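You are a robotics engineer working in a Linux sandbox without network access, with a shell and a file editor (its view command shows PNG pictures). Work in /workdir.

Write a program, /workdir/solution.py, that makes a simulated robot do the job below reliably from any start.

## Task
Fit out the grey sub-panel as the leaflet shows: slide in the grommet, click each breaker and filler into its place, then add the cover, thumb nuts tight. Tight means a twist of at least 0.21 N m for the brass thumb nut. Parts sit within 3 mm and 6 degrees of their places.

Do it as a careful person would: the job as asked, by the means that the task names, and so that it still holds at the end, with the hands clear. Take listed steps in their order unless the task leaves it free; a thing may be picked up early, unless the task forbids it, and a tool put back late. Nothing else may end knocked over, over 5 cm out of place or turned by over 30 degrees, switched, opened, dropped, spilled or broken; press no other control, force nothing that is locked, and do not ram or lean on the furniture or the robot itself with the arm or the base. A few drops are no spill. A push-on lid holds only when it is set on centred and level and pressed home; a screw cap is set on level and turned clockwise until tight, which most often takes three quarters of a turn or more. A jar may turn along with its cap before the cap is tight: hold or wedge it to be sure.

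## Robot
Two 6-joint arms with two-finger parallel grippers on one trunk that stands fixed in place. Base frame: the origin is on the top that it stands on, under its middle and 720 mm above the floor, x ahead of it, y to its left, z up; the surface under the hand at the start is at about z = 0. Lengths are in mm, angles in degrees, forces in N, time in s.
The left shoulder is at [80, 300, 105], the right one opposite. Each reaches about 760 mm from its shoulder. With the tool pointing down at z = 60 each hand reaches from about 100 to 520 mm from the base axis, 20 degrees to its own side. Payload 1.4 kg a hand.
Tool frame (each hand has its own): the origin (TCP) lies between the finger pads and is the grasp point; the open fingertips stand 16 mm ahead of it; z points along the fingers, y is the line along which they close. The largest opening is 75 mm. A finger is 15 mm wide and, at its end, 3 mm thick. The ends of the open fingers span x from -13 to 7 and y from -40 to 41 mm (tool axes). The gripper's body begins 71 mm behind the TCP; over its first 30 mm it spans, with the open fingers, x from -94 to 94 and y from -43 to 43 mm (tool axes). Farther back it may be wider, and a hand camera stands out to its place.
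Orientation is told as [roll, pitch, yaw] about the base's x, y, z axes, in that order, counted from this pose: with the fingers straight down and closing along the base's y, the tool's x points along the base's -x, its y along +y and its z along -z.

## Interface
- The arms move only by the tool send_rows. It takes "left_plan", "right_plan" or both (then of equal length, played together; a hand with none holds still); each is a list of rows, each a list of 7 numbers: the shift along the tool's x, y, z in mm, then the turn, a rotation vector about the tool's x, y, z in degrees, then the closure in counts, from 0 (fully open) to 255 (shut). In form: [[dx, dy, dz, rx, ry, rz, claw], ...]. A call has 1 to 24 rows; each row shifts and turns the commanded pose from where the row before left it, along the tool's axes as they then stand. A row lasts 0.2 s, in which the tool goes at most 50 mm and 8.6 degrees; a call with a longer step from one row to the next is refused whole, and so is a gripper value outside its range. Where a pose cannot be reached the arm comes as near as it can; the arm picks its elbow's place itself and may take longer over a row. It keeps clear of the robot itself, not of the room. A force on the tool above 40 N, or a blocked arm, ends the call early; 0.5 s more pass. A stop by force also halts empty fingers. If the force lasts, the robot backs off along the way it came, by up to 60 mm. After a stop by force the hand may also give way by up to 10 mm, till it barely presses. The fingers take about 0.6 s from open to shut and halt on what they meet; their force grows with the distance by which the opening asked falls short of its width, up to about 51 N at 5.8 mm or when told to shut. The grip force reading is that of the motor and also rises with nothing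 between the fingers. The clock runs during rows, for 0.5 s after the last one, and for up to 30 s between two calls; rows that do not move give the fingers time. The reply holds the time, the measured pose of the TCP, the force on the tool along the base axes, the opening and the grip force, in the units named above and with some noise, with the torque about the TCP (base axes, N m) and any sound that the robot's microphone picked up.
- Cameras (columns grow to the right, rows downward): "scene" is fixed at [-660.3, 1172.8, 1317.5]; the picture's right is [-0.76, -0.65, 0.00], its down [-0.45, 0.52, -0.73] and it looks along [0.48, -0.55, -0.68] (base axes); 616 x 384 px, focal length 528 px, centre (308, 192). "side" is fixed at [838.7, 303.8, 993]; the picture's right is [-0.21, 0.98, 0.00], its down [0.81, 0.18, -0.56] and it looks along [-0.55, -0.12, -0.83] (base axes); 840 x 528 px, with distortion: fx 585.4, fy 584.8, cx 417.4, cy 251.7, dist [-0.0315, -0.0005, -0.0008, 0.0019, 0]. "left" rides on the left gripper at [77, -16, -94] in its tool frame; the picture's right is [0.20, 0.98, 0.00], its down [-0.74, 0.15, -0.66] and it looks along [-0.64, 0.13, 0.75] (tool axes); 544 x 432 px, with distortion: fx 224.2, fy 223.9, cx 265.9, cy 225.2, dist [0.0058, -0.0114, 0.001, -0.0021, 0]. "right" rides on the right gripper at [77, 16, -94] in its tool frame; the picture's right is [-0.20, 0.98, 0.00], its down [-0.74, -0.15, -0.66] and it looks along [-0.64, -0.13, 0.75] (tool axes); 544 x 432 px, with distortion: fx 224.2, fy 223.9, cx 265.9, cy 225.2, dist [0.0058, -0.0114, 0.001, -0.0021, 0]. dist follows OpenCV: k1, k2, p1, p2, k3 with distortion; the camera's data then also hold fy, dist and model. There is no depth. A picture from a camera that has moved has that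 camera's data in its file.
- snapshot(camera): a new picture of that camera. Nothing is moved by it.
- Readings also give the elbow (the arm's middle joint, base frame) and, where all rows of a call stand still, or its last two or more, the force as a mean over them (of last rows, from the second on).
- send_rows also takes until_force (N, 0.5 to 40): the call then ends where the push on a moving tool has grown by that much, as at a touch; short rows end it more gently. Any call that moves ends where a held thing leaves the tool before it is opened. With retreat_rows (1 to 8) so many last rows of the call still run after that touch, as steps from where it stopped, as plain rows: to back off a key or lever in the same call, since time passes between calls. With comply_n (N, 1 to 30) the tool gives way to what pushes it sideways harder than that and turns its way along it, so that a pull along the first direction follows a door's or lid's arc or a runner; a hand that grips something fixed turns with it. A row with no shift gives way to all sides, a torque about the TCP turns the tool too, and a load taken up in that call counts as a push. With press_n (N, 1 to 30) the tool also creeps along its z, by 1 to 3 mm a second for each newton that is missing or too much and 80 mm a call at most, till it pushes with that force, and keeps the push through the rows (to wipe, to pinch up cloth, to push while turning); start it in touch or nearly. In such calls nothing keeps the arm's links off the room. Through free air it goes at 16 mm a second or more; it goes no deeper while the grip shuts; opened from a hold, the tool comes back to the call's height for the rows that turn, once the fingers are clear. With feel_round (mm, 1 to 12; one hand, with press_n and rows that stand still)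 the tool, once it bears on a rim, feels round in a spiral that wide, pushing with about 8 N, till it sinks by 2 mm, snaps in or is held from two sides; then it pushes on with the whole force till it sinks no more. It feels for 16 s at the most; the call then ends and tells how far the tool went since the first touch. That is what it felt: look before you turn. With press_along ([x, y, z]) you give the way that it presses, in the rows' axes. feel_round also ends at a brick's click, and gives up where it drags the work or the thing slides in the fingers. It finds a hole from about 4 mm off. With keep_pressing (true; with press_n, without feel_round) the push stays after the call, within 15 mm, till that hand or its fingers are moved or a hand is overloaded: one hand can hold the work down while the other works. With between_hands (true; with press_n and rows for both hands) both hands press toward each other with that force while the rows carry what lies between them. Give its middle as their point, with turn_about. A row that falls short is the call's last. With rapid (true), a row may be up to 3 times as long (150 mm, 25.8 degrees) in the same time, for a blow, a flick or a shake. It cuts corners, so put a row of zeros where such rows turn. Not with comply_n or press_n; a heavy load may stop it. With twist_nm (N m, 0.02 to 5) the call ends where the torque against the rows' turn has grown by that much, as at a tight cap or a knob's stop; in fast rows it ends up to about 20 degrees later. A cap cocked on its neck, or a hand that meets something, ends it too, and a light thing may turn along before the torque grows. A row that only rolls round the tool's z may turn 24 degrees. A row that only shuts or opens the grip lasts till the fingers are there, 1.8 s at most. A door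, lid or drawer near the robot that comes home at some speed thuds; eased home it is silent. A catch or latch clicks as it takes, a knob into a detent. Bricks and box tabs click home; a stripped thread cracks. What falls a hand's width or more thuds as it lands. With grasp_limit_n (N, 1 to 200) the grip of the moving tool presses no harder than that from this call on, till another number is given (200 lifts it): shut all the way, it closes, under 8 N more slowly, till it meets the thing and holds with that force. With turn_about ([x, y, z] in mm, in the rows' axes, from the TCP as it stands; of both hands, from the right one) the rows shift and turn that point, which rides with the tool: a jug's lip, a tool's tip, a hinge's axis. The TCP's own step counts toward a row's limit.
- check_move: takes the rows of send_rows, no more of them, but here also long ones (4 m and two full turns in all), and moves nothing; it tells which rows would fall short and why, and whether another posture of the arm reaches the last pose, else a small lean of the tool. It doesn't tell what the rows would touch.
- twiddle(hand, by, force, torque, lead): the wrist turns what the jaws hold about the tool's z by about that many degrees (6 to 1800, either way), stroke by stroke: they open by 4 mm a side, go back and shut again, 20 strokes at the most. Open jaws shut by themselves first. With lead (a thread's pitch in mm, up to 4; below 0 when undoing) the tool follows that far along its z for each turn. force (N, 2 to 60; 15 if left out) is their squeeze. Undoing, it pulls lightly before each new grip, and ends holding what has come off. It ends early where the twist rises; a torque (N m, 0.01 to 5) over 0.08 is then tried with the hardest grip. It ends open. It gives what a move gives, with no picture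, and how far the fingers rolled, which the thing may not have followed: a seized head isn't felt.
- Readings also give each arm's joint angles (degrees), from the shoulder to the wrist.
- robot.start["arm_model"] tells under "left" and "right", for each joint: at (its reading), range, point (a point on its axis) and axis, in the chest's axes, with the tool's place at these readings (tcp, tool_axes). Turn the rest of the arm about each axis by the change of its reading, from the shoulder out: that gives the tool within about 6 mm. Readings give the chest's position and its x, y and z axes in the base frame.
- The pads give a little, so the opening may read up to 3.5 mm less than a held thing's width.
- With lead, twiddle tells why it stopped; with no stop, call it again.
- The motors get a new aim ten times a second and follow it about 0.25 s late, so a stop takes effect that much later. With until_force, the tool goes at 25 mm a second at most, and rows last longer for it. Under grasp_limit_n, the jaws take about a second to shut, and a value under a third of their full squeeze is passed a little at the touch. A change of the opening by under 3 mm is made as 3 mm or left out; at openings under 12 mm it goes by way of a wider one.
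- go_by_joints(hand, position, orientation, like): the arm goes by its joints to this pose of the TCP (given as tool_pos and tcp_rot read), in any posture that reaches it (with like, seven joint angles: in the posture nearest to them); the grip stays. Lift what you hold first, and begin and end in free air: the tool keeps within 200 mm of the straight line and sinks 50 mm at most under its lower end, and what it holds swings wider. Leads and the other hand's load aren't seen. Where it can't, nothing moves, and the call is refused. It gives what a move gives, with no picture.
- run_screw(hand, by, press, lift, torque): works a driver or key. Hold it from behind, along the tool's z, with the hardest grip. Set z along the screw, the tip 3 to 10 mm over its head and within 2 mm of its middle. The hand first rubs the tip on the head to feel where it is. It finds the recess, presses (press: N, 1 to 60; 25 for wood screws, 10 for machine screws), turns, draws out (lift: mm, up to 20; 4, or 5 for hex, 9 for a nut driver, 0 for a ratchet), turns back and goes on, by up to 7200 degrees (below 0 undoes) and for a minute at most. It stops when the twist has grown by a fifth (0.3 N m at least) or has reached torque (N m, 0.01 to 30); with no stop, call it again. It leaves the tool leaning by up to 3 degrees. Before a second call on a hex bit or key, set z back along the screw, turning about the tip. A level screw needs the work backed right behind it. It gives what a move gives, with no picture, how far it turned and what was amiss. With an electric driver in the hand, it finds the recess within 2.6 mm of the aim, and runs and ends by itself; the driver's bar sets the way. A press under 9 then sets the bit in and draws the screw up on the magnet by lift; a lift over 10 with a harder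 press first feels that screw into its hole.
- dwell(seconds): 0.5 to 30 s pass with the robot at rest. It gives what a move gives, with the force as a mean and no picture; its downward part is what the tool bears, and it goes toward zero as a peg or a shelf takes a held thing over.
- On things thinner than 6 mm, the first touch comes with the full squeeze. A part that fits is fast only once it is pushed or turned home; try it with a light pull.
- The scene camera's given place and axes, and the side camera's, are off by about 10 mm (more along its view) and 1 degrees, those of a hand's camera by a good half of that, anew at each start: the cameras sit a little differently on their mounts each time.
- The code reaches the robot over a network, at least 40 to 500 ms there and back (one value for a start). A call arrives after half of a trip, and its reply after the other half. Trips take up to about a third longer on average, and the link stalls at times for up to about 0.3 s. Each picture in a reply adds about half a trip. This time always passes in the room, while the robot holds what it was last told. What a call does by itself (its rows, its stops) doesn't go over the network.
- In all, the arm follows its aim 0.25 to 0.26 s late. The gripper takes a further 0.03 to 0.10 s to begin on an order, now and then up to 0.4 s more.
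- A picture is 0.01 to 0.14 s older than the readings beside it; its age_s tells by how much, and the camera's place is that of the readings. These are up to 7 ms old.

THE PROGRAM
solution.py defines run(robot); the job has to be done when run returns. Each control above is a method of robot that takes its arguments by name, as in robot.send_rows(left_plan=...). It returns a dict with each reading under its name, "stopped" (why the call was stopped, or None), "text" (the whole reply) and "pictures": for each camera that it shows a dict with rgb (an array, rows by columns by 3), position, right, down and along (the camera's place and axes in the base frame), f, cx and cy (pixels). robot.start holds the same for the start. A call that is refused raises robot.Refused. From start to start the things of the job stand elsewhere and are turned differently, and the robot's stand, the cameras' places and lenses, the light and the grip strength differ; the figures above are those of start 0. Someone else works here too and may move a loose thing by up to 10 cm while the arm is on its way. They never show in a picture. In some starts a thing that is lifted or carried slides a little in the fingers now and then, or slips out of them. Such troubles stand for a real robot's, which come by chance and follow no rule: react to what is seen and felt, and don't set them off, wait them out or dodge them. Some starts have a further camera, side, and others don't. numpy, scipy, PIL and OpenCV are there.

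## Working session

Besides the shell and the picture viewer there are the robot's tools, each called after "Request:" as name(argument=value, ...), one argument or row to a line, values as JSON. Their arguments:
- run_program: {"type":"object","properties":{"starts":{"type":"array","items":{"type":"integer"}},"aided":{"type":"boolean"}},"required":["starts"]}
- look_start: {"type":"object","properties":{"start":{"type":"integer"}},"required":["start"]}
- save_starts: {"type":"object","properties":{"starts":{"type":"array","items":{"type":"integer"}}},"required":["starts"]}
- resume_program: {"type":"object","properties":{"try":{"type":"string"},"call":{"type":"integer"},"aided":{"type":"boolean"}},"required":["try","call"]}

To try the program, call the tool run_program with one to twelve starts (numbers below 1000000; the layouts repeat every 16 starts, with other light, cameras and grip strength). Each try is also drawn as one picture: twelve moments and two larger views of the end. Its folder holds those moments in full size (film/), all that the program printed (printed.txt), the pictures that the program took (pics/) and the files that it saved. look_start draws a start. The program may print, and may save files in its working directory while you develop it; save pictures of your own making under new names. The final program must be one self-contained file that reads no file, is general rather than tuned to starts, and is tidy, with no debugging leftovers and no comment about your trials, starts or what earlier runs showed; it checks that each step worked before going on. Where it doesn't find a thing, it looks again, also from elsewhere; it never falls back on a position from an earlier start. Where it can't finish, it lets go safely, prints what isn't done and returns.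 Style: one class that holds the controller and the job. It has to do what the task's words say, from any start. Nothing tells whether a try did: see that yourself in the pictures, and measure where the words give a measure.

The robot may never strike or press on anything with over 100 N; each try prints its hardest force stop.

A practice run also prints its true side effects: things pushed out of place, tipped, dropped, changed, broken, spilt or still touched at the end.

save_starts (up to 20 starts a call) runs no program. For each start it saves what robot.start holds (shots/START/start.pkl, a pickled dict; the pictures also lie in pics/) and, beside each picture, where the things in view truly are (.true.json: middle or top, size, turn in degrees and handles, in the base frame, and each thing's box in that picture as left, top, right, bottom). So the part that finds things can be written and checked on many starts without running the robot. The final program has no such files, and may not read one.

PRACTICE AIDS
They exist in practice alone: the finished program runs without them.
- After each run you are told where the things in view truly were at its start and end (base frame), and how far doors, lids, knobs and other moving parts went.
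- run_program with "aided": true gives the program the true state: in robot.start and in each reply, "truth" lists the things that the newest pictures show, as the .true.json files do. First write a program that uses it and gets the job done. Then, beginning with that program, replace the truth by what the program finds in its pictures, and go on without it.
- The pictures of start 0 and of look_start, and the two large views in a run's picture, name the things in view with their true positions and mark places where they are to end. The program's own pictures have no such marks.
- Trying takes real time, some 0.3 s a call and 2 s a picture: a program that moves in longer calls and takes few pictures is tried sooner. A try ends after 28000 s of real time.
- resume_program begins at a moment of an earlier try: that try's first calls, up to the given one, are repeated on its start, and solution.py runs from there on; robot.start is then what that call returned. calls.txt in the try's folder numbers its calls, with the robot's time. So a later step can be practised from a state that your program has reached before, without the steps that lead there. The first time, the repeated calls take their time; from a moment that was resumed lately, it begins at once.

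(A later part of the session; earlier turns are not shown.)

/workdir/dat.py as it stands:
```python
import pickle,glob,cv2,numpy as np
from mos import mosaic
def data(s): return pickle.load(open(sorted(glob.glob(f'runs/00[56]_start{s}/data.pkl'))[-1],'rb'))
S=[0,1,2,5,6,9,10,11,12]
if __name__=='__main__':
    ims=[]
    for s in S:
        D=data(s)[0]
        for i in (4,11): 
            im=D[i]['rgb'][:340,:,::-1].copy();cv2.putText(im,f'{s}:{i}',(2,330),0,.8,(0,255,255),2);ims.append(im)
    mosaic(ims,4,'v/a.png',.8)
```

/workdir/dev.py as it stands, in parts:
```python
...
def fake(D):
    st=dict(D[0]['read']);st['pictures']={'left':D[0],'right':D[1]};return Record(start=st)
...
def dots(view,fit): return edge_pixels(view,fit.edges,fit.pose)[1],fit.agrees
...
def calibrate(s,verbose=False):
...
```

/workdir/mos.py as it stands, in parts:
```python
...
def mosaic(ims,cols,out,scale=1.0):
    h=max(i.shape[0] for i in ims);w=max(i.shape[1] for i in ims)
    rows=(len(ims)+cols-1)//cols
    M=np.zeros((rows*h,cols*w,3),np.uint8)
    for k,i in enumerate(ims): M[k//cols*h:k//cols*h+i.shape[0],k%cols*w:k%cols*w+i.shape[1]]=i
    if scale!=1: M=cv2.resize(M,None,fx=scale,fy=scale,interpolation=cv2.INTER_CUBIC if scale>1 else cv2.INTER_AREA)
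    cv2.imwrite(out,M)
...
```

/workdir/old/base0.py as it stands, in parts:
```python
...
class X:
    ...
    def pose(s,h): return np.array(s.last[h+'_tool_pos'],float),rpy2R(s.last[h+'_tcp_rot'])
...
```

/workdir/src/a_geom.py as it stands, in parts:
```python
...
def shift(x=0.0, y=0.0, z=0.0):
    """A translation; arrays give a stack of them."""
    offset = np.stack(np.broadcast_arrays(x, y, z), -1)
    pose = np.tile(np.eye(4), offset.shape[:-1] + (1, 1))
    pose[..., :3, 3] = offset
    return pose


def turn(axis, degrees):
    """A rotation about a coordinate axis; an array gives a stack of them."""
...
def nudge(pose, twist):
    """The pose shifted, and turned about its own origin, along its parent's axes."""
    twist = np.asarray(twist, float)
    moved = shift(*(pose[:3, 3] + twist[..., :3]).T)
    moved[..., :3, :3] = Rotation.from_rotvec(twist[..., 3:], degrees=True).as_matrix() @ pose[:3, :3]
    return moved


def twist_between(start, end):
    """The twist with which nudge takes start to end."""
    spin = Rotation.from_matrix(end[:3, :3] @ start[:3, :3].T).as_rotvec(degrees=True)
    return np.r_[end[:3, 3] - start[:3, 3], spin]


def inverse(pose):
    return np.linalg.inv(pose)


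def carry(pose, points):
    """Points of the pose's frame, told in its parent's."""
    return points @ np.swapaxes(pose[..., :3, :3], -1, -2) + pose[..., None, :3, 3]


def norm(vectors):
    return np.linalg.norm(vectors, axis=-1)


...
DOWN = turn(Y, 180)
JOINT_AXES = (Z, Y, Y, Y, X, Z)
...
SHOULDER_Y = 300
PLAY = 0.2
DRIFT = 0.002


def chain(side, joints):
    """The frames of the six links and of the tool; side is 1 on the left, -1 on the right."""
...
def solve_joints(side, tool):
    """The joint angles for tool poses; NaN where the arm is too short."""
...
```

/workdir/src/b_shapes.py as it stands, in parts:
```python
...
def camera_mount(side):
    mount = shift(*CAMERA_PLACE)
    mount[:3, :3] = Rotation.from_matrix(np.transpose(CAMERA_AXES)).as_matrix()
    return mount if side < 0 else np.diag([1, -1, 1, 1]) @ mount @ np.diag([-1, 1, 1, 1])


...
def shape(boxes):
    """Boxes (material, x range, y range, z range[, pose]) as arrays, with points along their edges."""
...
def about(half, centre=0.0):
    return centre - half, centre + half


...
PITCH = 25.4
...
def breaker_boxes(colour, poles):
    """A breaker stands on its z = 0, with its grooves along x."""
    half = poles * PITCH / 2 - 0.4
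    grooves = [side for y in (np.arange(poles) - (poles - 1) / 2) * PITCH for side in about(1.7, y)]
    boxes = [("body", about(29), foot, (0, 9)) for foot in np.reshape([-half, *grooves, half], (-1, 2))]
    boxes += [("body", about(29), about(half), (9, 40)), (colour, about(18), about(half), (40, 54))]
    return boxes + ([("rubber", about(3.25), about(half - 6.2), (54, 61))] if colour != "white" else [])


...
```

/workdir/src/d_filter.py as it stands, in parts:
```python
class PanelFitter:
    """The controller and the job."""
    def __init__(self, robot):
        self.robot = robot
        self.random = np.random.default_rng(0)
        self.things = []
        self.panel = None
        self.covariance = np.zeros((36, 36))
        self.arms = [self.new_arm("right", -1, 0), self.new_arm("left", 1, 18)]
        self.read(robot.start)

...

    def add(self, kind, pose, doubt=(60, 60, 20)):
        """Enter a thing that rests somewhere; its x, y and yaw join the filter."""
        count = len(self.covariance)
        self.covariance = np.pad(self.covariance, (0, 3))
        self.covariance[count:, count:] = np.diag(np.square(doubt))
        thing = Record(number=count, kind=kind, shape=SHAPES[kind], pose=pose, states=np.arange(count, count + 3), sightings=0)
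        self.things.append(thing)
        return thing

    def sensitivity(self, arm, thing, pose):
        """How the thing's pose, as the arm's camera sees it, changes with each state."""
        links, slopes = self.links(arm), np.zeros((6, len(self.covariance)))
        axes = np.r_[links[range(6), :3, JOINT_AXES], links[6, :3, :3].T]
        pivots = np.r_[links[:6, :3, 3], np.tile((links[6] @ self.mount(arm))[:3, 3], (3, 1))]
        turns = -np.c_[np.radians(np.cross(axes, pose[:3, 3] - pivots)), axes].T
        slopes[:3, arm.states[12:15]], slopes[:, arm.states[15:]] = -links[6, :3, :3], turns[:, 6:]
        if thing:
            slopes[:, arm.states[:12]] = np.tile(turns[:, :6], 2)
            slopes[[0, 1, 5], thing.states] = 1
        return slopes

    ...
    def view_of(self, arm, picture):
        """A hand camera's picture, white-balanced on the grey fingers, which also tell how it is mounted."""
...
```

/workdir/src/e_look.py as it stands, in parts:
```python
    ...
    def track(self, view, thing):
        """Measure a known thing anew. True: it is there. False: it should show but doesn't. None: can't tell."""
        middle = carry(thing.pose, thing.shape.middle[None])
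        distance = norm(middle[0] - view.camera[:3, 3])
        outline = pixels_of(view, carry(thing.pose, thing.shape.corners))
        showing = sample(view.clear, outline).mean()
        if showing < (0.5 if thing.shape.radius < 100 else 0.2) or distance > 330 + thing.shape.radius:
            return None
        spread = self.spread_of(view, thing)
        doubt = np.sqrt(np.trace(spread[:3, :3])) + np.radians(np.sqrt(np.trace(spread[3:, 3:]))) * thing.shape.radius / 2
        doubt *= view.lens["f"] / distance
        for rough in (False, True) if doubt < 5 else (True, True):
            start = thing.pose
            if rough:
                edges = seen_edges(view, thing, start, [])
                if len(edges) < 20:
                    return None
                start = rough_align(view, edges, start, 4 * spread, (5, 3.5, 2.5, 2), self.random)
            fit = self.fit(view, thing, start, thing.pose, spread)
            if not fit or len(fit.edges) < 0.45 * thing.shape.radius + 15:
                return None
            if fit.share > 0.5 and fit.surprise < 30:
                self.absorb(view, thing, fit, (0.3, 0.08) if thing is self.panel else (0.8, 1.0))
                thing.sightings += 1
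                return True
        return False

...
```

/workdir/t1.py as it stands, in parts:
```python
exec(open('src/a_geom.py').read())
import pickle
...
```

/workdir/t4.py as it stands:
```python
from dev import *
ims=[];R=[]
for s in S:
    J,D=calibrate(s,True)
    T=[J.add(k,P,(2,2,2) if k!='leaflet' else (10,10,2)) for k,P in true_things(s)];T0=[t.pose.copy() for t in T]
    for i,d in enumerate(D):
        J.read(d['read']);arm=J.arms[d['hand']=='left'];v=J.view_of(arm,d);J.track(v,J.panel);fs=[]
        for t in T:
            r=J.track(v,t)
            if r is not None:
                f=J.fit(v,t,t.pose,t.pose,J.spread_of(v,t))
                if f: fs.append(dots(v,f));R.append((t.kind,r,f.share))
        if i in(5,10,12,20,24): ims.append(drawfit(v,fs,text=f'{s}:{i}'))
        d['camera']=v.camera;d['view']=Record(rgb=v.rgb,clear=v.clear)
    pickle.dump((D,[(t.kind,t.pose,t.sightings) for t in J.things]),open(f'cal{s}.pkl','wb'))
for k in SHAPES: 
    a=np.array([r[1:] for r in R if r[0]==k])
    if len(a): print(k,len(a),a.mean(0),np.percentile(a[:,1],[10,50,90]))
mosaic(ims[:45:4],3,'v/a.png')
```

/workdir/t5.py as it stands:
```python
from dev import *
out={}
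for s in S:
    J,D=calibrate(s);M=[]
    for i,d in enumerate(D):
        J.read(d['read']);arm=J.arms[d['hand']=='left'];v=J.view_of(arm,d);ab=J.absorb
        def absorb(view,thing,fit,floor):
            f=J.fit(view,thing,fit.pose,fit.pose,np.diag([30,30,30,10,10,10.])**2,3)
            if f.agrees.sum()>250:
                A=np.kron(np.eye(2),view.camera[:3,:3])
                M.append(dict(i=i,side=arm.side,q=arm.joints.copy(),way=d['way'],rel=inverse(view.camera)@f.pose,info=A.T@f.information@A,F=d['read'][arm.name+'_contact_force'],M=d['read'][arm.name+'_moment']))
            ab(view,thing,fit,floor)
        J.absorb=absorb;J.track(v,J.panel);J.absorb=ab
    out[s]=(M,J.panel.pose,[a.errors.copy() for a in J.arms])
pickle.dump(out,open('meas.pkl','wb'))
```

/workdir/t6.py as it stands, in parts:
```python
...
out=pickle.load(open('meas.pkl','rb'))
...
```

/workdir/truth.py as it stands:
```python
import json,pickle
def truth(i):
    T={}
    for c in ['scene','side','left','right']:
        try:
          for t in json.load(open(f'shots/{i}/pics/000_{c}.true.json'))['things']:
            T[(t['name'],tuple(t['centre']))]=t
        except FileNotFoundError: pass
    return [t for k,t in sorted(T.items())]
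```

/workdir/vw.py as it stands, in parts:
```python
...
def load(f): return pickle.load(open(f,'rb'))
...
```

```bash
cd /workdir; cat > t8.py <<'EOF'
from t6 import *
from scipy.optimize import minimize
L=[]
for s,(M,P,E) in out.items():
    rows=[]
    for m in M:
        k=int(m['side']>0)
        def rel(dq=np.zeros(6),dm=np.zeros(6),dp=np.zeros(6)): return inverse(chain(m['side'],m['q']+E[k][:6]+dq)[6]@nudge(camera_mount(m['side']),E[k][12:]+dm))@nudge(P,dp)
        r0=rel();I=np.eye(6)*.01
        Jq,Jm,Jp=[np.array([twist_between(r0,rel(**{n:e}))/.01 for e in I]).T for n in('dq','dm','dp')]
        F=chain(m['side'],m['q']);ax=F[range(6),:3,JOINT_AXES];lev=np.cross([0,0,-1.],ax)  # torque = (c-p).lev
        m['G']=np.c_[lev@F[6,:3,:3]*[1,m['side'],1],((F[6,:3,3]-F[:6,:3,3])*lev).sum(1)]/100
        m['reach']=((F[:6,:3,3][None]-F[:6,:3,3][:,None])*lev[:,None]).sum(-1)/100
        rows.append((k,twist_between(r0,m['rel']),Jq,Jm,Jp[:,[0,1,5]],m,E[k]))
    L.append(rows)
def nll(h,ret=False):
    v=np.exp(h);tot=0;As=[];ys=[];sh=[]
    com=np.r_[h[-3:]*50+[-35,0,-95],1]
    for rows in L:
        A=[];y=[];N=[]
        for k,r,Jq,Jm,Jp,m,E in rows:
            g=m['G']@com;g[1]+=1.5*m['reach'][1,2]+1.5*m['reach'][1,3];g[2]+=1.5*m['reach'][2,3];g[3]+=.6*m['reach'][3,4]
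            feats=[g,np.tanh(g/v[30]),m['q']/57,m['dir']]
            B=np.c_[Jq*3,np.hstack([Jq*f*v[6+6*i:12+6*i] for i,f in enumerate(feats)]),Jm*np.repeat(v[31:33],3)]
            a=np.zeros((6,3+2*B.shape[1]));a[:,:3]=Jp*30;a[:,3+k*B.shape[1]:3+(k+1)*B.shape[1]]=B;A.append(a);y.append(r+Jq@E[:6])
            N.append(Jq*v[:6]**2@Jq.T+np.diag([.03]*3+[.01]*3)**2+np.linalg.inv(m['info']))
        A=np.vstack(A);y=np.concatenate(y);K=A@A.T
        for i,n in enumerate(N): K[6*i:6*i+6,6*i:6*i+6]+=n
        c=np.linalg.cholesky(K);z=np.linalg.solve(c,y);tot+=z@z/2+np.log(np.diag(c)).sum()
        if ret: sh+=list((A.T@np.linalg.solve(K,y))[3:].reshape(2,-1)[:,6:]*np.r_[v[6:30],np.repeat(v[31:33],3)])
    return np.array(sh) if ret else tot+.02*((h-h0)**2).sum()
h0=np.r_[np.log([.1]*6+[.1]*6+[.1]*6+[.1]*6+[.03]*6+[.05,1,.1]),0,0,0]
r=minimize(nll,h0,method='L-BFGS-B',options=dict(maxiter=60));v=np.exp(r.x);np.set_printoptions(precision=3)
print(nll(h0),r.fun);print(v[:30].reshape(5,6),v[30:33],r.x[-3:]*50+[-35,0,-95]);x=nll(r.x,True);print(x.mean(0).reshape(-1,6));print(x.std(0).reshape(-1,6))
print(np.c_[x[:,[3,4,9,10,13,14,15]],x[:,24:27]].round(2))
EOF
export OMP_NUM_THREADS=1 OPENBLAS_NUM_THREADS=1; time python3 t8.py
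```

```text
193.2140072687554 127.64268731269254
[[0.068 0.063 0.078 0.045 0.193 0.035]
 [0.1   0.028 0.048 0.736 0.144 0.095]
 [0.1   0.094 0.092 0.141 1.828 0.071]
 [0.044 0.169 0.449 0.833 0.137 0.104]
 [0.054 0.01  0.017 0.018 0.021 0.035]] [0.033 1.391 0.036] [ -43.682   -0.275 -165.601]
[[ 0.     0.009 -0.001  0.445  0.     0.   ]
 [ 0.     0.    -0.     0.039  0.173  0.001]
 [ 0.003  0.034 -0.171 -0.186  0.002 -0.011]
 [-0.014 -0.001  0.002 -0.     0.    -0.008]
 [ 0.687  0.081 -0.765  0.    -0.004 -0.   ]]
[[0.    0.013 0.006 0.368 0.    0.   ]
 [0.    0.001 0.001 0.086 1.288 0.003]
 [0.013 0.046 0.342 0.621 0.037 0.076]
 [0.037 0.002 0.004 0.005 0.004 0.019]
 [0.79  1.108 1.01  0.01  0.007 0.002]]
[[ 0.35  0.    0.01  1.58  0.06  0.12  0.15 -0.02  0.6   0.57]
 [ 0.35  0.   -0.    1.87  0.02 -0.1   0.02  0.39 -0.16  0.28]
 [ 0.83 -0.   -0.01 -2.24 -0.06  0.12 -0.11  0.65  1.26 -0.79]
 [ 1.23 -0.   -0.   -0.52  0.03 -0.78 -0.97  2.58 -1.46  0.72]
 [ 0.38  0.   -0.01  0.94  0.02 -0.32 -0.09  2.33  0.13 -1.92]
 [ 0.77  0.    0.01  0.81  0.06  0.27  0.51  0.71 -0.48 -1.99]
 [ 0.43  0.    0.14  1.5  -0.05 -0.12  0.48  0.2   0.82 -1.4 ]
 [ 0.56  0.    0.    0.72  0.06 -0.26 -1.17  0.28 -0.56 -0.69]
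 [ 0.24  0.   -0.11  0.62  0.11 -0.6  -0.8  -1.01  1.41 -0.39]
 [ 0.07 -0.    0.25 -1.29  0.   -0.33 -0.14  1.24 -1.34 -0.81]
 [ 1.26 -0.   -0.02 -2.8   0.07  0.03  0.99  0.31  1.59 -3.41]
 [ 0.04 -0.   -0.   -0.36  0.05 -0.19 -0.36  0.57  0.05 -0.47]
 [ 0.4   0.    0.    0.03 -0.02 -0.08 -0.19  0.71  0.35 -0.1 ]
 [ 0.43  0.    0.14  0.28  0.1  -0.11  0.02  0.54 -0.06 -0.95]
 [-0.22 -0.    0.14 -0.45  0.03 -0.02  0.22  1.1   1.27 -1.6 ]
 [ 0.25  0.    0.    1.04 -0.02  0.57  0.1   1.06 -0.21 -1.04]
 [ 0.39  0.    0.15  1.8   0.07 -0.45 -0.36  0.13  1.02  0.11]
 [ 0.25 -0.   -0.   -0.41  0.08 -0.82 -1.65  0.58 -2.78  0.13]]
real	0m20.953s
user	0m20.131s
sys	0m0.035s
```

```bash
cd /workdir; python3 - <<'EOF'
s=open('src/a_geom.py').read()
s=s.replace('PLAY = 0.2\nDRIFT = 0.002\n','''
# An arm's errors, by their spread: for each joint an offset, a gain, a sag under the hand's weight
# and play; then the shift of the hand on the wrist, and the shift and turn of its camera.
ARM_ERRORS = np.array([3, 3, 3, 3, 3, 3, 0.1, 0.25, 0.5, 0.8, 0.15, 0.1, 0.01, 0.04, 0.05, 0.6, 0.5, 0.1,
                       0.1, 0.1, 0.12, 0.12, 0.25, 0.1, 1.3, 1.3, 1.3, 5, 5, 5, 0.5, 0.5, 0.5])
JOINT_ERRORS, PLAY, HAND_ERROR, MOUNT_ERROR = slice(0, 24), slice(18, 24), slice(24, 27), slice(27, 33)
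''')
s+='''

def error_terms(side, joints):
    """What each joint's offset, gain, sag and play is multiplied by at these joint angles."""
    links = chain(side, joints)
    levers = carry(links[..., 6, :, :], np.array([[-40.0, 0, -110]])) - links[..., :6, :3, 3]
    axes = np.stack([links[..., i, :3, axis] for i, axis in enumerate(JOINT_AXES)], -2)
    ones = np.ones_like(joints)
    return np.stack([ones, np.radians(joints), np.cross(axes, levers)[..., Z] / -100, ones], -2)
'''
open('src/a_geom.py','w').write(s)
s=open('src/d_filter.py').read()
a=s.index('        self.covariance = np.zeros((36');b=s.index('    def add(')
s=s[:a]+'''        self.covariance = np.diag(np.tile(ARM_ERRORS, 2) ** 2)
        self.arms = [Record(name=name, side=side, states=np.arange(len(ARM_ERRORS)) + i * len(ARM_ERRORS),
                            errors=np.zeros(len(ARM_ERRORS)), joints=None, claw=0, held=None,
                            lens=robot.start["pictures"][name], grey=np.zeros(3), finger_looks=0, panel_looks=0)
                     for i, (name, side) in enumerate((("right", -1), ("left", 1)))]
        self.read(robot.start)

    # What is known of the arms and the things: one Kalman filter.

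    def read(self, reply):
        """Take in a reply's readings. Joints that have moved have new play."""
        for arm in self.arms:
            roll, pitch, yaw = reply[arm.name + "_tcp_rot"]
            tool = shift(*reply[arm.name + "_tool_pos"]) @ turn(Z, yaw) @ turn(Y, pitch) @ turn(X, roll) @ DOWN
            joints = solve_joints(arm.side, tool)
            if arm.joints is not None:
                kept, play = np.exp(-norm(joints - arm.joints) / 25 - np.abs(joints - arm.joints) / 10), arm.states[PLAY]
                arm.errors[PLAY] *= kept
                self.covariance[play] *= kept[:, None]
                self.covariance[:, play] *= kept
                self.covariance[play, play] += ARM_ERRORS[PLAY] ** 2 * (1 - kept**2)
            arm.joints, arm.width = joints, reply[arm.name + "_grip_width"]

    @staticmethod
    def links(arm, joints=None):
        """Where the arm's links and its tool truly are at these readings, by default the present ones."""
        joints = arm.joints if joints is None else joints
        bias = (error_terms(arm.side, joints) * arm.errors[JOINT_ERRORS].reshape(4, 6)).sum(-2)
        links = chain(arm.side, joints + bias)
        links[..., 6, :, :] = links[..., 6, :, :] @ shift(*arm.errors[HAND_ERROR])
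        return links

    @staticmethod
    def joints_for(arm, tool):
        """The readings at which the tool truly has these poses."""
        true = solve_joints(arm.side, tool @ shift(*-arm.errors[HAND_ERROR]))
        return true - (error_terms(arm.side, true - arm.errors[:6]) * arm.errors[JOINT_ERRORS].reshape(4, 6)).sum(-2)

    def tool(self, arm):
        return self.links(arm)[6]

    @staticmethod
    def mount(arm):
        return nudge(camera_mount(arm.side), arm.errors[MOUNT_ERROR])

'''+s[b:]
s=s.replace('''        slopes[:3, arm.states[12:15]], slopes[:, arm.states[15:]] = -links[6, :3, :3], turns[:, 6:]
        if thing:
            slopes[:, arm.states[:12]] = np.tile(turns[:, :6], 2)
''','''        shifts = np.r_[-links[6, :3, :3], np.zeros((3, 3))]
        slopes[:, arm.states[MOUNT_ERROR]] = np.c_[shifts, turns[:, 6:]]
        if thing:
            slopes[:, arm.states[JOINT_ERRORS]] = np.tile(turns[:, :6], 4) * error_terms(arm.side, arm.joints).ravel()
            slopes[:, arm.states[HAND_ERROR]] = shifts
''')
open('src/d_filter.py','w').write(s)
s=open('src/b_shapes.py').read()
a=s.index('    """A breaker stands');b=s.index('    return boxes + ([("rubber"')
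s=s[:a]+'''    """A breaker stands on its z = 0, with its length along x."""
    half = poles * PITCH / 2 - 0.4
    boxes = [("body", about(29), about(half), (0, 40)), (colour, about(18), about(half), (40, 54))]
'''+s[b:]
open('src/b_shapes.py','w').write(s)
s=open('src/e_look.py').read()
s=s.replace('(0.3, 0.08)','(0.15, 0.04)');open('src/e_look.py','w').write(s)
s=open('t4.py').read()
s=s.replace("J.add(k,P,(2,2,2) if","J.add(k,P,(4,4,2) if").replace("mosaic(ims[:45:4]","mosaic(ims[1:45:5]").replace("if f: fs.append(dots(v,f));","if f: fs.append(dots(v,f));d.setdefault('fits',[]).append((t.kind,r,f.share,f.pose));")
open('t4.py','w').write(s)
EOF
export OMP_NUM_THREADS=1 OPENBLAS_NUM_THREADS=1; time python3 t4.py | grep -v '^  '
```

```text
0 r8.7/1.3 r3.9/1.1 r1.5/0.1 r3.1/0.5 r2.5/0.2 r2.9/0.4 r3.5/0.4 l3.9/2.3 l3.1/0.4 l2.0/0.8 l2.2/0.5 l2.0/0.3
1 r6.3/1.4 r3.3/0.1 r3.2/0.5 r1.5/0.2 r1.4/0.2 r1.4/0.3 r1.7/0.3 r5.5/0.8 r4.2/0.9 l5.7/5.0 l5.5/1.1 l3.5/0.5 l0.7/0.0 l4.3/0.4 l0.3/0.0 l14.1/1.4 l3.1/0.2 l10.2/0.9
2 l11.9/1.4 r18.4/3.3 r3.4/0.4 r7.2/0.4 r0.7/0.1 r0.2/0.0 r2.4/0.2 l3.0/0.3 l1.8/0.3 l1.7/0.2 l4.0/0.9 l0.8/0.2 l0.7/0.2
5 r2.5/0.7 r4.4/0.3 r0.5/0.2 r0.5/0.3 r1.9/0.2 r2.7/0.4 r0.8/0.5 r4.0/0.4 r5.7/1.0 r1.9/0.4 r2.0/0.6 l12.4/1.8 l3.7/0.4 l4.8/0.3 l2.1/0.3 l2.0/0.2 l6.1/0.6
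6 r2.0/2.4 r2.4/0.2 r3.2/0.3 r3.6/0.3 r2.0/0.2 r1.9/0.2 r7.3/0.8 l14.1/1.7 l5.9/0.6 l2.7/0.7 l1.7/0.3 l2.6/0.2 l3.1/0.5 l3.2/0.3
9 r6.3/2.6 r8.5/3.1 r3.2/0.6 r2.3/0.3 r1.1/0.3 r5.4/1.1 r3.0/0.5 l18.3/3.3 l0.1/0.0 l0.1/0.0 l0.1/0.0 l1.3/0.1 l0.7/0.1
10 r15.8/2.9 r0.6/0.1 r3.3/0.4 r0.2/0.0 r0.3/0.1 r0.2/0.1 l5.8/1.9 l4.6/0.6 l0.7/0.1 l0.6/0.2 l1.7/0.1 l0.6/0.2 l1.4/0.5 l2.7/0.3
11 r29.3/0.6 r4.3/1.2 r2.1/0.3 r2.7/0.4 r1.2/0.3 r1.7/0.3 r2.2/0.6 r4.4/0.7 l21.7/3.6 l0.2/0.0 l2.3/0.3 l4.1/0.3 l2.3/0.4 l1.8/0.3
12 r46.4/1.2 r0.4/0.1 r3.2/0.6 r3.1/0.6 r4.1/0.3 r1.9/0.3 r1.4/0.6 r2.9/0.4 l11.0/3.1 l1.0/0.1 l6.6/0.7 l0.6/0.3 l0.9/0.2
green 53 [0.98 0.71] [0.53 0.71 0.89]
red 27 [0.81 0.67] [0.26 0.72 0.92]
blue 125 [0.82 0.7 ] [0.26 0.77 0.91]
yellow 116 [1.   0.78] [0.6  0.79 0.93]
white 65 [0.98 0.77] [0.55 0.79 0.94]
cover 96 [0.93 0.86] [0.73 0.88 0.96]
grommet 33 [0.91 0.7 ] [0.54 0.73 0.9 ]
nut 44 [0.86 0.62] [0.43 0.65 0.74]
leaflet 6 [1.   0.83] [0.76 0.79 0.94]
real	1m3.523s
user	0m51.374s
sys	0m3.166s
```

```bash
cd /workdir; cat > t9.py <<'EOF'
from dev import *
for s,side in ((1,1),(1,-1),(6,-1),(5,1),(9,-1)):
    J,D=calibrate(s);print(s,side);arm=J.arms[side>0];print(arm.errors[:18].reshape(3,6).ravel(),arm.errors[24:27])
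    for i,d in enumerate(D):
        if (d['hand']=='left')!=(side>0): continue
        J.read(d['read']);v=J.view_of(arm,d)
        def absorb(view,thing,fit,floor):
            f=J.fit(view,thing,fit.pose,fit.pose,np.diag([30,30,30,10,10,10.])**2,3)
            T=thing.pose@inverse(f.pose)@J.tool(arm)@shift(*-arm.errors[HAND_ERROR]);e=solve_joints(side,T)-arm.joints
            print('  ',i,f.agrees.sum(),'%.0f'%norm(view.camera[:3,3]-thing.pose[:3,3]),arm.joints.round(0),e,error_terms(side,arm.joints)[2,3:5])
        J.absorb=absorb;J.track(v,J.panel)
EOF
python3 t9.py
```

```text
1 1
[-1.86  1.47 -2.28 -2.21  2.82 -1.85  0.    0.03 -0.45 -0.52  0.03 -0.1   0.    0.01  0.01  0.67 -0.09  0.  ] [ 1.28 -0.74 -0.58]
   16 517 325 [-55.  23. -22. -18. -13.  51.] [-2.02  1.43 -1.71 -2.02  3.42 -1.94] [0.36 0.15]
   17 546 316 [-40.  26. -21. -14. -24.  42.] [-1.73  0.93 -1.22 -2.7   3.15 -1.69] [0.15 0.25]
   18 521 324 [-54.  23. -22. -19. -14.  51.] [-2.17  1.28 -1.34 -2.28  3.4  -2.06] [0.35 0.16]
   19 520 324 [-55.  23. -22. -19. -14.  51.] [-2.14  1.47 -1.72 -2.    3.48 -1.99] [0.35 0.16]
   20 590 355 [-73.  28. -39.  -5.  -7. -13.] [-2.1   1.12 -0.3  -3.01  3.62 -1.64] [0.33 0.05]
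   21 601 355 [-73.  28. -39.  -5.  -7. -13.] [-2.01  1.06 -0.29 -2.99  3.49 -1.72] [0.33 0.05]
   23 245 493 [  2.  13.   1.  -7. -29.  -0.] [-2.12  2.28 -2.42 -2.79  1.52 -2.04] [-0.19  0.27]
   26 220 397 [-31.  25. -27.  -8.   4.  -4.] [-1.83  2.03 -3.17 -1.61  2.2  -1.76] [ 0.18 -0.04]
1 -1
[-2.17 -0.09  0.04 -0.18  0.48 -2.07  0.04  0.09  0.03 -0.36 -0.05  0.06  0.    0.    0.    0.59  0.36 -0.  ] [ 0.65  0.54 -0.46]
   2 347 338 [-44.  -9.  20.  -8.  28.  -1.] [-2.44 -0.15  0.45 -0.41  0.89 -1.94] [-0.11 -0.26]
   3 462 316 [-22. -18.  20. -12.  24. -28.] [-1.86 -0.26  0.15 -0.1   0.34 -2.37] [ 0.18 -0.24]
   4 628 326 [  2. -15.  16.  -7.  20. -41.] [-1.69 -0.26  0.09 -0.28 -0.14 -2.7 ] [ 0.11 -0.21]
   5 273 306 [ 16.   6. -13.  -8.  -7. -69.] [-1.72 -0.4   0.11  0.06  0.01 -2.5 ] [0.34 0.03]
   6 261 291 [-20.  -1.  12.  -6.  14. -59.] [-1.85  0.1  -0.16 -0.18  0.33 -2.36] [-0.12 -0.17]
   7 404 314 [ -1.  -6.   8. -21.  23. -52.] [-1.97 -0.08 -0.09  0.19 -0.   -2.41] [ 0.39 -0.23]
   11 123 241 [ 42.  28. -29. -12.  -2.  25.] [-2.01  0.35 -0.34  0.14  0.25 -2.1 ] [0.27 0.04]
   12 139 452 [-40. -23.  30.  -9. -21.  52.] [-0.94 -0.25  2.16 -1.76  2.02 -3.55] [-0.    0.23]
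   13 372 282 [ 60.  -8.   9. -12.   3.  40.] [-1.23  0.3   0.14 -0.14 -0.91 -2.86] [ 0.24 -0.01]
6 -1
[ 1.23  0.32 -0.42 -2.16 -0.68  0.47 -0.03  0.21 -0.52 -0.73 -0.03  0.01  0.    0.01 -0.    0.    0.17  0.  ] [-0.7   1.29 -0.22]
   2 479 323 [ 30.   7.  -7. -22.  34.  10.] [ 1.12  0.39 -0.47 -1.86 -0.88  0.52] [ 0.43 -0.29]
   3 675 315 [ 41.  20. -23. -14.  28. -21.] [ 1.21  0.    0.38 -2.34 -1.05  0.45] [ 0.34 -0.27]
   4 466 321 [ 30.   7.  -8. -22.  34.  10.] [ 1.48  0.36 -0.46 -1.75 -0.96  0.4 ] [ 0.43 -0.29]
   5 527 291 [ 62.  24. -25.  -9. -30.  16.] [ 1.18  0.36  0.22 -2.39 -0.71  0.46] [0.16 0.28]
   6 550 364 [ 22.  -9.  26.  -9.  30. -41.] [ 1.34  0.3  -0.83 -1.99 -0.94  0.21] [-0.2 -0.3]
   7 642 312 [ 21.  -9.  31. -17.  32. -75.] [ 1.18  0.38 -0.75 -1.76 -0.74  0.54] [-0.11 -0.33]
   11 475 432 [  3. -22.  14. -10.  12.  -4.] [ 1.27 -0.01  0.17 -2.79  0.07  0.43] [ 0.35 -0.12]
5 1
[ 0.16  0.26 -0.1   0.61  0.98  0.24 -0.01  0.16 -0.28 -0.64 -0.02  0.01  0.    0.01  0.01  0.43  0.13  0.  ] [ 0.45 -0.68 -0.17]
   19 686 361 [-55.  32. -32. -22. -27.  64.] [ 0.21 -0.02  0.98  0.5   1.2  -0.07] [0.45 0.27]
   20 505 333 [-46.  34. -28. -10. -23.  67.] [ 0.22  0.46 -0.21  0.87  1.13  0.35] [0.08 0.26]
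   21 700 420 [-46.  21. -26. -16. -17.  31.] [ 0.15  0.8  -1.05  1.69  0.91  0.16] [0.42 0.18]
   22 590 397 [-64.  22. -24. -24. -23.   3.] [-0.02  0.23  0.83  0.43  1.36  0.33] [0.54 0.2 ]
   23 698 361 [-55.  32. -32. -22. -27.  64.] [ 0.02 -0.06  1.    0.47  1.25  0.11] [0.45 0.27]
   24 584 348 [-63.  23. -20. -16.   5.  66.] [0.3  0.31 0.47 0.57 0.99 0.23] [ 0.28 -0.01]
   28 490 511 [-42.  -8.   3. -14.  -3.  31.] [-0.14 -0.17  0.52  0.39  1.    0.58] [0.38 0.05]
9 -1
[-1.4  -0.02  0.65  2.69 -0.07  3.56 -0.05  0.22  0.31  0.36  0.08  0.01  0.    0.01 -0.    0.38 -0.48 -0.  ] [ 0.21  1.76 -1.81]
   1 171 444 [-62.  21.  -9. -12.  -1.  62.] [-2.04 -0.01  1.59  1.93  1.45  3.72] [-0.    0.04]
   2 422 278 [-20. -18.  34.  -7.  28. -73.] [-1.8  -0.04  0.78  2.21  0.52  3.8 ] [-0.21 -0.29]
   3 438 318 [ 14.  23. -19.  -7.  14. -52.] [-1.59  0.29  0.27  2.77 -0.32  3.47] [ 0.04 -0.17]
   4 585 293 [ 53. -17.  21. -13. -29.  -3.] [-1.35  0.13  0.83  2.76 -0.6   3.43] [0.15 0.27]
   5 542 236 [  5. -12.  21. -24.  -6. -25.] [-1.29 -0.29  0.93  2.47 -0.14  3.47] [0.3  0.04]
   6 413 310 [ 31.   5.  -7. -11. -19. -58.] [-0.98 -0.21  0.96  2.76 -0.71  3.06] [0.28 0.15]
   7 380 351 [   3.  -19.   17.  -11.   21. -102.] [-1.12 -0.79  1.25  2.36 -0.26  3.4 ] [ 0.28 -0.23]
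   10 379 360 [-53.  24. -12.  -7.  22. -65.] [-1.6   0.42  0.93  2.48  1.03  3.94] [-0.11 -0.25]
   14 506 275 [10.  3.  1. -8. -9.  4.] [-1.4  -0.12  0.63  2.47  0.05  3.66] [0.04 0.1 ]
```

```bash
cd /workdir; export OMP_NUM_THREADS=1 OPENBLAS_NUM_THREADS=1; python3 t5.py; cat > t8.py <<'EOF'
from dev import *
from scipy.optimize import minimize
out=pickle.load(open('meas.pkl','rb'))
L=[]
for s,(M,P,E) in out.items():
    rows=[]
    for m in M:
        k=int(m['side']>0);B0=shift(60,300*m['side'],105);z6=np.zeros(6);m['dir']=np.sign(m['way'][-1]-m['way'][-2])*(np.abs(m['way'][-1]-m['way'][-2])>.7) if m['way'] else z6
        def rel(dq=z6,dm=z6,dp=z6,db=z6,dc=z6): return inverse(nudge(shift(z=105),dc)@shift(z=-105)@nudge(B0,db)@inverse(B0)@chain(m['side'],m['q']+E[k][:6]+dq)[6]@nudge(camera_mount(m['side']),E[k][27:]+dm))@nudge(P,dp)
        r0=rel();I=np.eye(6)*.01
        Jq,Jm,Jp,Jb,Jc=[np.array([twist_between(r0,rel(**{n:e}))/.01 for e in I]).T for n in('dq','dm','dp','db','dc')]
        rows.append((k,twist_between(r0,m['rel']),Jq,Jm,Jp,Jb,Jc,m,E[k],error_terms(m['side'],m['q'])))
    L.append(rows)
def nll(h,ret=False):
    v=np.exp(h);tot=0;sh=[];sp=[]
    for rows in L:
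        A=[];y=[];N=[]
        for k,r,Jq,Jm,Jp,Jb,Jc,m,E,T in rows:
            B=np.c_[Jq*3,np.hstack([Jq*f*v[6+6*i:12+6*i] for i,f in enumerate([T[1],T[2],m['dir']])]),Jb*v[24:30],Jm*np.repeat(v[30:32],3)]
            a=np.zeros((6,12+2*B.shape[1]));sc=np.r_[30,30,v[32],v[33],v[33],30,v[34:40]];a[:,:12]=np.c_[Jp,Jc]*sc;a[:,12+k*B.shape[1]:12+(k+1)*B.shape[1]]=B;A.append(a);y.append(r+Jq@E[:6])
            N.append(Jq*v[:6]**2@Jq.T+np.diag([.03]*3+[.01]*3)**2+np.linalg.inv(m['info']))
        A=np.vstack(A);y=np.concatenate(y);K=A@A.T
        for i,n in enumerate(N): K[6*i:6*i+6,6*i:6*i+6]+=n
        c=np.linalg.cholesky(K);z=np.linalg.solve(c,y);tot+=z@z/2+np.log(np.diag(c)).sum()
        if ret: x=A.T@np.linalg.solve(K,y);sp.append(x[:12]*sc);sh+=list(x[12:].reshape(2,-1)[:,6:]*np.r_[v[6:30],np.repeat(v[30:32],3)])
    return (np.array(sh),np.array(sp)) if ret else tot+.02*((h-h0)**2).sum()
h0=np.log([.1]*6+[.1]*6+[.1]*6+[.03]*6+[.5]*3+[.2]*3+[1,.1]+[.5,.2]+[.5]*3+[.2]*3)
r=minimize(nll,h0,method='L-BFGS-B',options=dict(maxiter=60));v=np.exp(r.x);np.set_printoptions(precision=3)
print(nll(h0),r.fun);print('play,lin,sag,dir,base\n',v[:30].reshape(5,6),'\nmount',v[30:32],'panel',v[32:34],'chest',v[34:]);x,p=nll(r.x,True);print(x.mean(0).reshape(-1,6));print(x.std(0).reshape(-1,6));print(p.round(2));print(x[:,18:27].round(2))
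EOF
time python3 t8.py
```

```text
102.74083489711133 -51.05767423813134
play,lin,sag,dir,base
 [[0.071 0.005 0.019 0.041 0.052 0.008]
 [0.069 0.238 0.077 0.106 0.049 0.093]
 [0.1   0.104 0.02  0.724 1.298 0.091]
 [0.056 0.005 0.032 0.032 0.005 0.024]
 [0.374 0.71  0.191 0.057 0.233 0.13 ]] 
mount [0.718 0.069] panel [0.237 0.533] chest [0.449 0.431 0.247 0.042 0.579 0.195]
[[-0.013  0.094 -0.005 -0.012 -0.002 -0.025]
 [ 0.     0.051  0.001  0.568  1.047  0.   ]
 [-0.022 -0.     0.012 -0.004 -0.    -0.009]
 [ 0.    -0.    -0.003 -0.    -0.043 -0.001]
 [ 0.315  0.168 -0.267  0.015 -0.015 -0.004]]
[[0.027 0.104 0.029 0.019 0.002 0.063]
 [0.    0.039 0.001 0.303 0.652 0.002]
 [0.039 0.001 0.021 0.021 0.    0.009]
 [0.003 0.286 0.008 0.011 0.111 0.002]
 [0.357 0.518 0.444 0.04  0.034 0.01 ]]
[[-2.73  0.11  0.    0.14  0.37 -0.09  0.   -0.   -0.   -0.   -0.36 -0.  ]
 [-3.58  0.71 -0.    0.    0.59  0.28  0.   -0.    0.   -0.   -0.74  0.  ]
 [-2.25 -1.39  0.02 -0.06  0.8  -0.17  0.    0.   -0.03 -0.   -0.22 -0.  ]
 [-2.79  0.4   0.02 -0.01  0.77  0.34  0.   -0.   -0.02  0.   -0.35  0.  ]
 [-5.38  0.76  0.02  0.22  0.86 -0.08  0.   -0.   -0.02 -0.   -0.47 -0.  ]
 [-3.74  0.92  0.01 -0.02  0.84  0.4   0.   -0.   -0.01  0.   -0.64  0.  ]
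 [-1.59  0.83  0.   -0.04  0.3   0.18  0.   -0.   -0.   -0.   -0.25 -0.  ]
 [-3.32 -0.06  0.   -0.1   0.7   0.14  0.    0.   -0.    0.   -0.71  0.  ]
 [-2.71  1.37  0.01 -0.29  0.68  0.71  0.   -0.   -0.01  0.   -0.49  0.  ]]
[[ 0.    0.59 -0.    0.01  0.   -0.   -0.33  0.4  -0.13]
 [-0.   -0.59  0.   -0.02 -0.06 -0.    0.6  -0.17  0.17]
 [ 0.01  0.16  0.   -0.01  0.09 -0.    0.39  0.31 -0.32]
 [-0.   -0.16 -0.    0.02 -0.21 -0.    0.83  0.08  0.11]
 [-0.   -0.45 -0.01 -0.   -0.04  0.    0.56  0.23 -0.83]
 [ 0.    0.45 -0.01 -0.   -0.02  0.    0.34  0.19 -0.87]
 [-0.   -0.24  0.   -0.    0.16  0.   -0.04  0.78 -0.81]
 [ 0.    0.24 -0.01  0.02 -0.24  0.   -0.06 -0.21 -0.28]
 [-0.   -0.07  0.   -0.   -0.01  0.   -0.15  0.18 -0.34]
 [ 0.    0.07 -0.01  0.01 -0.08  0.    0.68 -0.44 -0.35]
 [ 0.   -0.11 -0.01 -0.   -0.11 -0.    0.54  1.1  -1.17]
 [-0.    0.11  0.    0.   -0.01 -0.    0.14 -0.03 -0.08]
 [ 0.    0.    0.    0.    0.06 -0.    0.41  0.45  0.06]
 [-0.   -0.   -0.   -0.   -0.11 -0.    0.73 -0.44 -0.56]
 [ 0.    0.27 -0.02 -0.02  0.01 -0.    0.66  0.78  0.11]
 [-0.   -0.27  0.01  0.01 -0.13 -0.    0.57 -0.05 -0.18]
 [ 0.   -0.09 -0.01 -0.01  0.13 -0.    0.08  0.89  0.73]
 [-0.    0.09  0.    0.01 -0.22 -0.   -0.28 -1.03 -0.11]]
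real	0m33.554s
user	0m32.944s
sys	0m0.066s
```

```bash
cd /workdir; export OMP_NUM_THREADS=1 OPENBLAS_NUM_THREADS=1; cat > t10.py <<'EOF'
from dev import *
for s in S:
    D,T=pickle.load(open(f'cal{s}.pkl','rb'));J=PanelFitter(fake(D));th={k:J.add(k,P) for k,P,n in T};W=[];Wp=[];Wc=[]
    for d in D:
        J.read(d['read']);v=Record(arm=J.arms[d['hand']=='left'],lens=d,rgb=d['view'].rgb,colour=d['view'].rgb@OPPONENTS.T,clear=d['view'].clear,camera=d['camera'])
        f=[J.fit(v,th[k],th[k].pose,th[k].pose,np.diag([10,10,10,3,3,3.])**2,7) for k in('panel','cover')]
        f=[a if a and a.share>.55 and a.agrees.sum()>130 and np.sqrt(np.diag(np.linalg.inv(a.information+1e-6*np.eye(6))))[3:].max()<.3 else None for a in f]
        if all(f): R=th['panel'].pose@inverse(f[0].pose)@f[1].pose;W.append(twist_between(th['cover'].pose,R)[2:5])
    print(s,len(W),np.median(W,0) if W else '',np.std(W,0) if W else '')
EOF
python3 t10.py; python3 -c "
import pickle
st=pickle.load(open('shots/1/start.pkl','rb'));print(st['chest position'],st['chest axes']);print(st['arm_model']['left'])"
```

```text
0 2 [0.52 0.06 0.25] [0.04 0.01 0.02]
1 2 [-0.72 -0.19 -0.24] [0.07 0.07 0.22]
2 0  
5 7 [ 0.49  0.11 -0.1 ] [1.03 0.16 0.13]
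6 5 [-0.25 -0.04 -0.09] [0.92 0.14 0.08]
9 0  
10 4 [0.32 0.04 0.03] [0.11 0.01 0.04]
11 3 [ 0.23  0.04 -0.07] [0.49 0.03 0.08]
12 2 [-0.94 -0.11  0.09] [1.35 0.11 0.18]
[-0.0, 0.0, 105.0] [[1.0, 0.0, 0.0], [0.0, 1.0, 0.0], [0.0, 0.0, 1.0]]
{'at': [0.33, 25.73, 0.0, 75.7, 80.41, 89.89, 0.39], 'range': [[-148.0, 173.0], [-88.0, 118.0], [0.0, 0.0], [2.0, 175.0], [-88.0, 88.0], [2.0, 178.0], [-118.0, 118.0]], 'point': [[60.0, 300.0, -40.9], [80.0, 299.9, 0.0], [80.0, 299.9, 0.0], [194.6, 299.2, 237.9], [446.6, 297.8, 248.1], [483.7, 297.6, 172.9], [443.1, 297.7, 138.9]], 'axis': [[0.0, 0.0, -1.0], [0.0057, 1.0, 0.0], [0.0, 0.0, 0.0], [0.0057, 1.0, 0.0], [0.0057, 1.0, 0.0], [0.9995, -0.0057, -0.0321], [0.0321, 0.0017, 0.9995]], 'slides': [False, False, False, False, False, False, False], 'tcp': [394.9, 297.5, 9.4], 'tool_axes': [[-0.9995, -0.0011, 0.0321], [-0.0011, 1.0, -0.0017], [-0.0321, -0.0017, -0.9995]]}
```

```bash
cd /workdir; export OMP_NUM_THREADS=1 OPENBLAS_NUM_THREADS=1; python3 - <<'EOF'
s=open('t8.py').read()
s=s.replace("rows.append((k,","F=chain(m['side'],m['q']);m['lev']=((F[2,:3,3]+2*F[3,:3,3]+F[6,:3,3])/4-[60,300*m['side'],0])/200\n        rows.append((k,")
s=s.replace("Jm*np.repeat(v[30:32],3)]\n","Jm*np.repeat(v[30:32],3),Jb[:,4]*m['lev'][0]*v[40],-Jb[:,3]*m['lev'][1]*v[41]]\n")
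s=s.replace("np.repeat(v[30:32],3)])","np.repeat(v[30:32],3),v[40:42],[0]*4])").replace("x[12:].reshape(2,-1)[:,6:]","np.pad(x[12:].reshape(2,-1)[:,6:],((0,0),(0,4)))")
s=s.replace("+[.5]*3+[.2]*3)\nr=","+[.5,.5,5]+[.2,1,.2]+[.3,.3])\nr=").replace("v[32],v[33],v[33],30","0,0,0,30").replace("print(x[:,18:27].round(2))","print(x[:,[7,9,10,24,25,26,30,31]].round(2).T)").replace("print(p.round(2))","print(p[:,[0,1,8,9,10]].round(2).T)")
open('t8.py','w').write(s)
EOF
time python3 t8.py
```

```text
81.9723126198001 -56.9209025450907
play,lin,sag,dir,base
 [[0.072 0.004 0.02  0.044 0.051 0.01 ]
 [0.073 0.239 0.095 0.111 0.056 0.087]
 [0.1   0.066 0.025 0.727 1.258 0.11 ]
 [0.054 0.005 0.031 0.031 0.006 0.024]
 [0.496 0.527 0.35  0.02  0.087 0.126]] 
mount [0.722 0.061] panel [0.5 0.2] chest [0.524 0.503 3.505 0.058 1.188 0.175 0.174 0.167]
[[-0.014  0.097 -0.008 -0.011 -0.003 -0.023]
 [ 0.     0.02   0.001  0.571  0.975  0.001]
 [-0.021 -0.     0.012 -0.004 -0.    -0.009]
 [ 0.    -0.    -0.015  0.    -0.004 -0.001]
 [ 0.291  0.151 -0.308  0.013 -0.014 -0.003]
 [ 0.031  0.048  0.     0.     0.     0.   ]]
[[0.028 0.097 0.041 0.021 0.003 0.056]
 [0.    0.019 0.002 0.306 0.682 0.002]
 [0.038 0.001 0.02  0.02  0.001 0.009]
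 [0.006 0.171 0.03  0.002 0.017 0.002]
 [0.39  0.526 0.413 0.032 0.028 0.008]
 [0.096 0.082 0.    0.    0.    0.   ]]
[[-2.1  -2.56 -0.8  -1.35 -3.53 -2.17 -1.   -2.1  -1.64]
 [-0.04  0.73 -1.29  0.54 -0.01  1.03  0.98  0.11  2.27]
 [-1.84 -2.38 -4.79 -3.81 -3.52 -3.94 -1.2  -2.53 -2.61]
 [-0.05 -0.01  0.01  0.01 -0.05  0.01  0.02  0.03  0.04]
 [-0.96 -1.26 -1.01 -1.01 -1.45 -1.58 -0.41 -1.4  -0.99]]
[[ 0.03  0.01 -0.01  0.    0.01  0.04  0.04 -0.    0.06  0.02  0.01  0.01  0.    0.03  0.03  0.    0.05  0.02]
 [ 0.44  0.31  1.01  0.41  0.43  0.52  0.52  0.56  0.4   0.92  0.99  0.03  0.72  0.92  0.79 -0.13  0.78  0.65]
 [ 1.42  2.15  1.34 -0.81  1.26  0.96  0.97  0.8   1.16  1.69  1.04  0.16  0.1   1.25  1.64  0.67  1.51  0.25]
 [-0.42  0.64  0.39  0.64  0.56  0.42 -0.04 -0.12 -0.22  0.81  0.53  0.09  0.41  0.72  0.6   0.61  0.09 -0.46]
 [ 0.3  -0.12  0.3  -0.01  0.18  0.17  0.77 -0.24  0.35 -0.5   1.11  0.02  0.43 -0.36  0.75 -0.07  0.8  -1.17]
 [-0.05  0.07 -0.25  0.09 -0.87 -0.93 -0.82 -0.39 -0.33 -0.46 -1.17 -0.05  0.05 -0.49  0.06 -0.2   0.46 -0.27]
 [ 0.15  0.16  0.01 -0.11 -0.02  0.04  0.04 -0.07  0.11  0.14  0.03  0.    0.04 -0.01  0.07 -0.07  0.21 -0.16]
 [-0.03 -0.03 -0.    0.12  0.04  0.03 -0.01  0.19  0.04 -0.11  0.03  0.02 -0.06  0.16  0.09  0.09  0.09  0.2 ]]
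real	0m32.998s
user	0m31.447s
sys	0m0.094s
```

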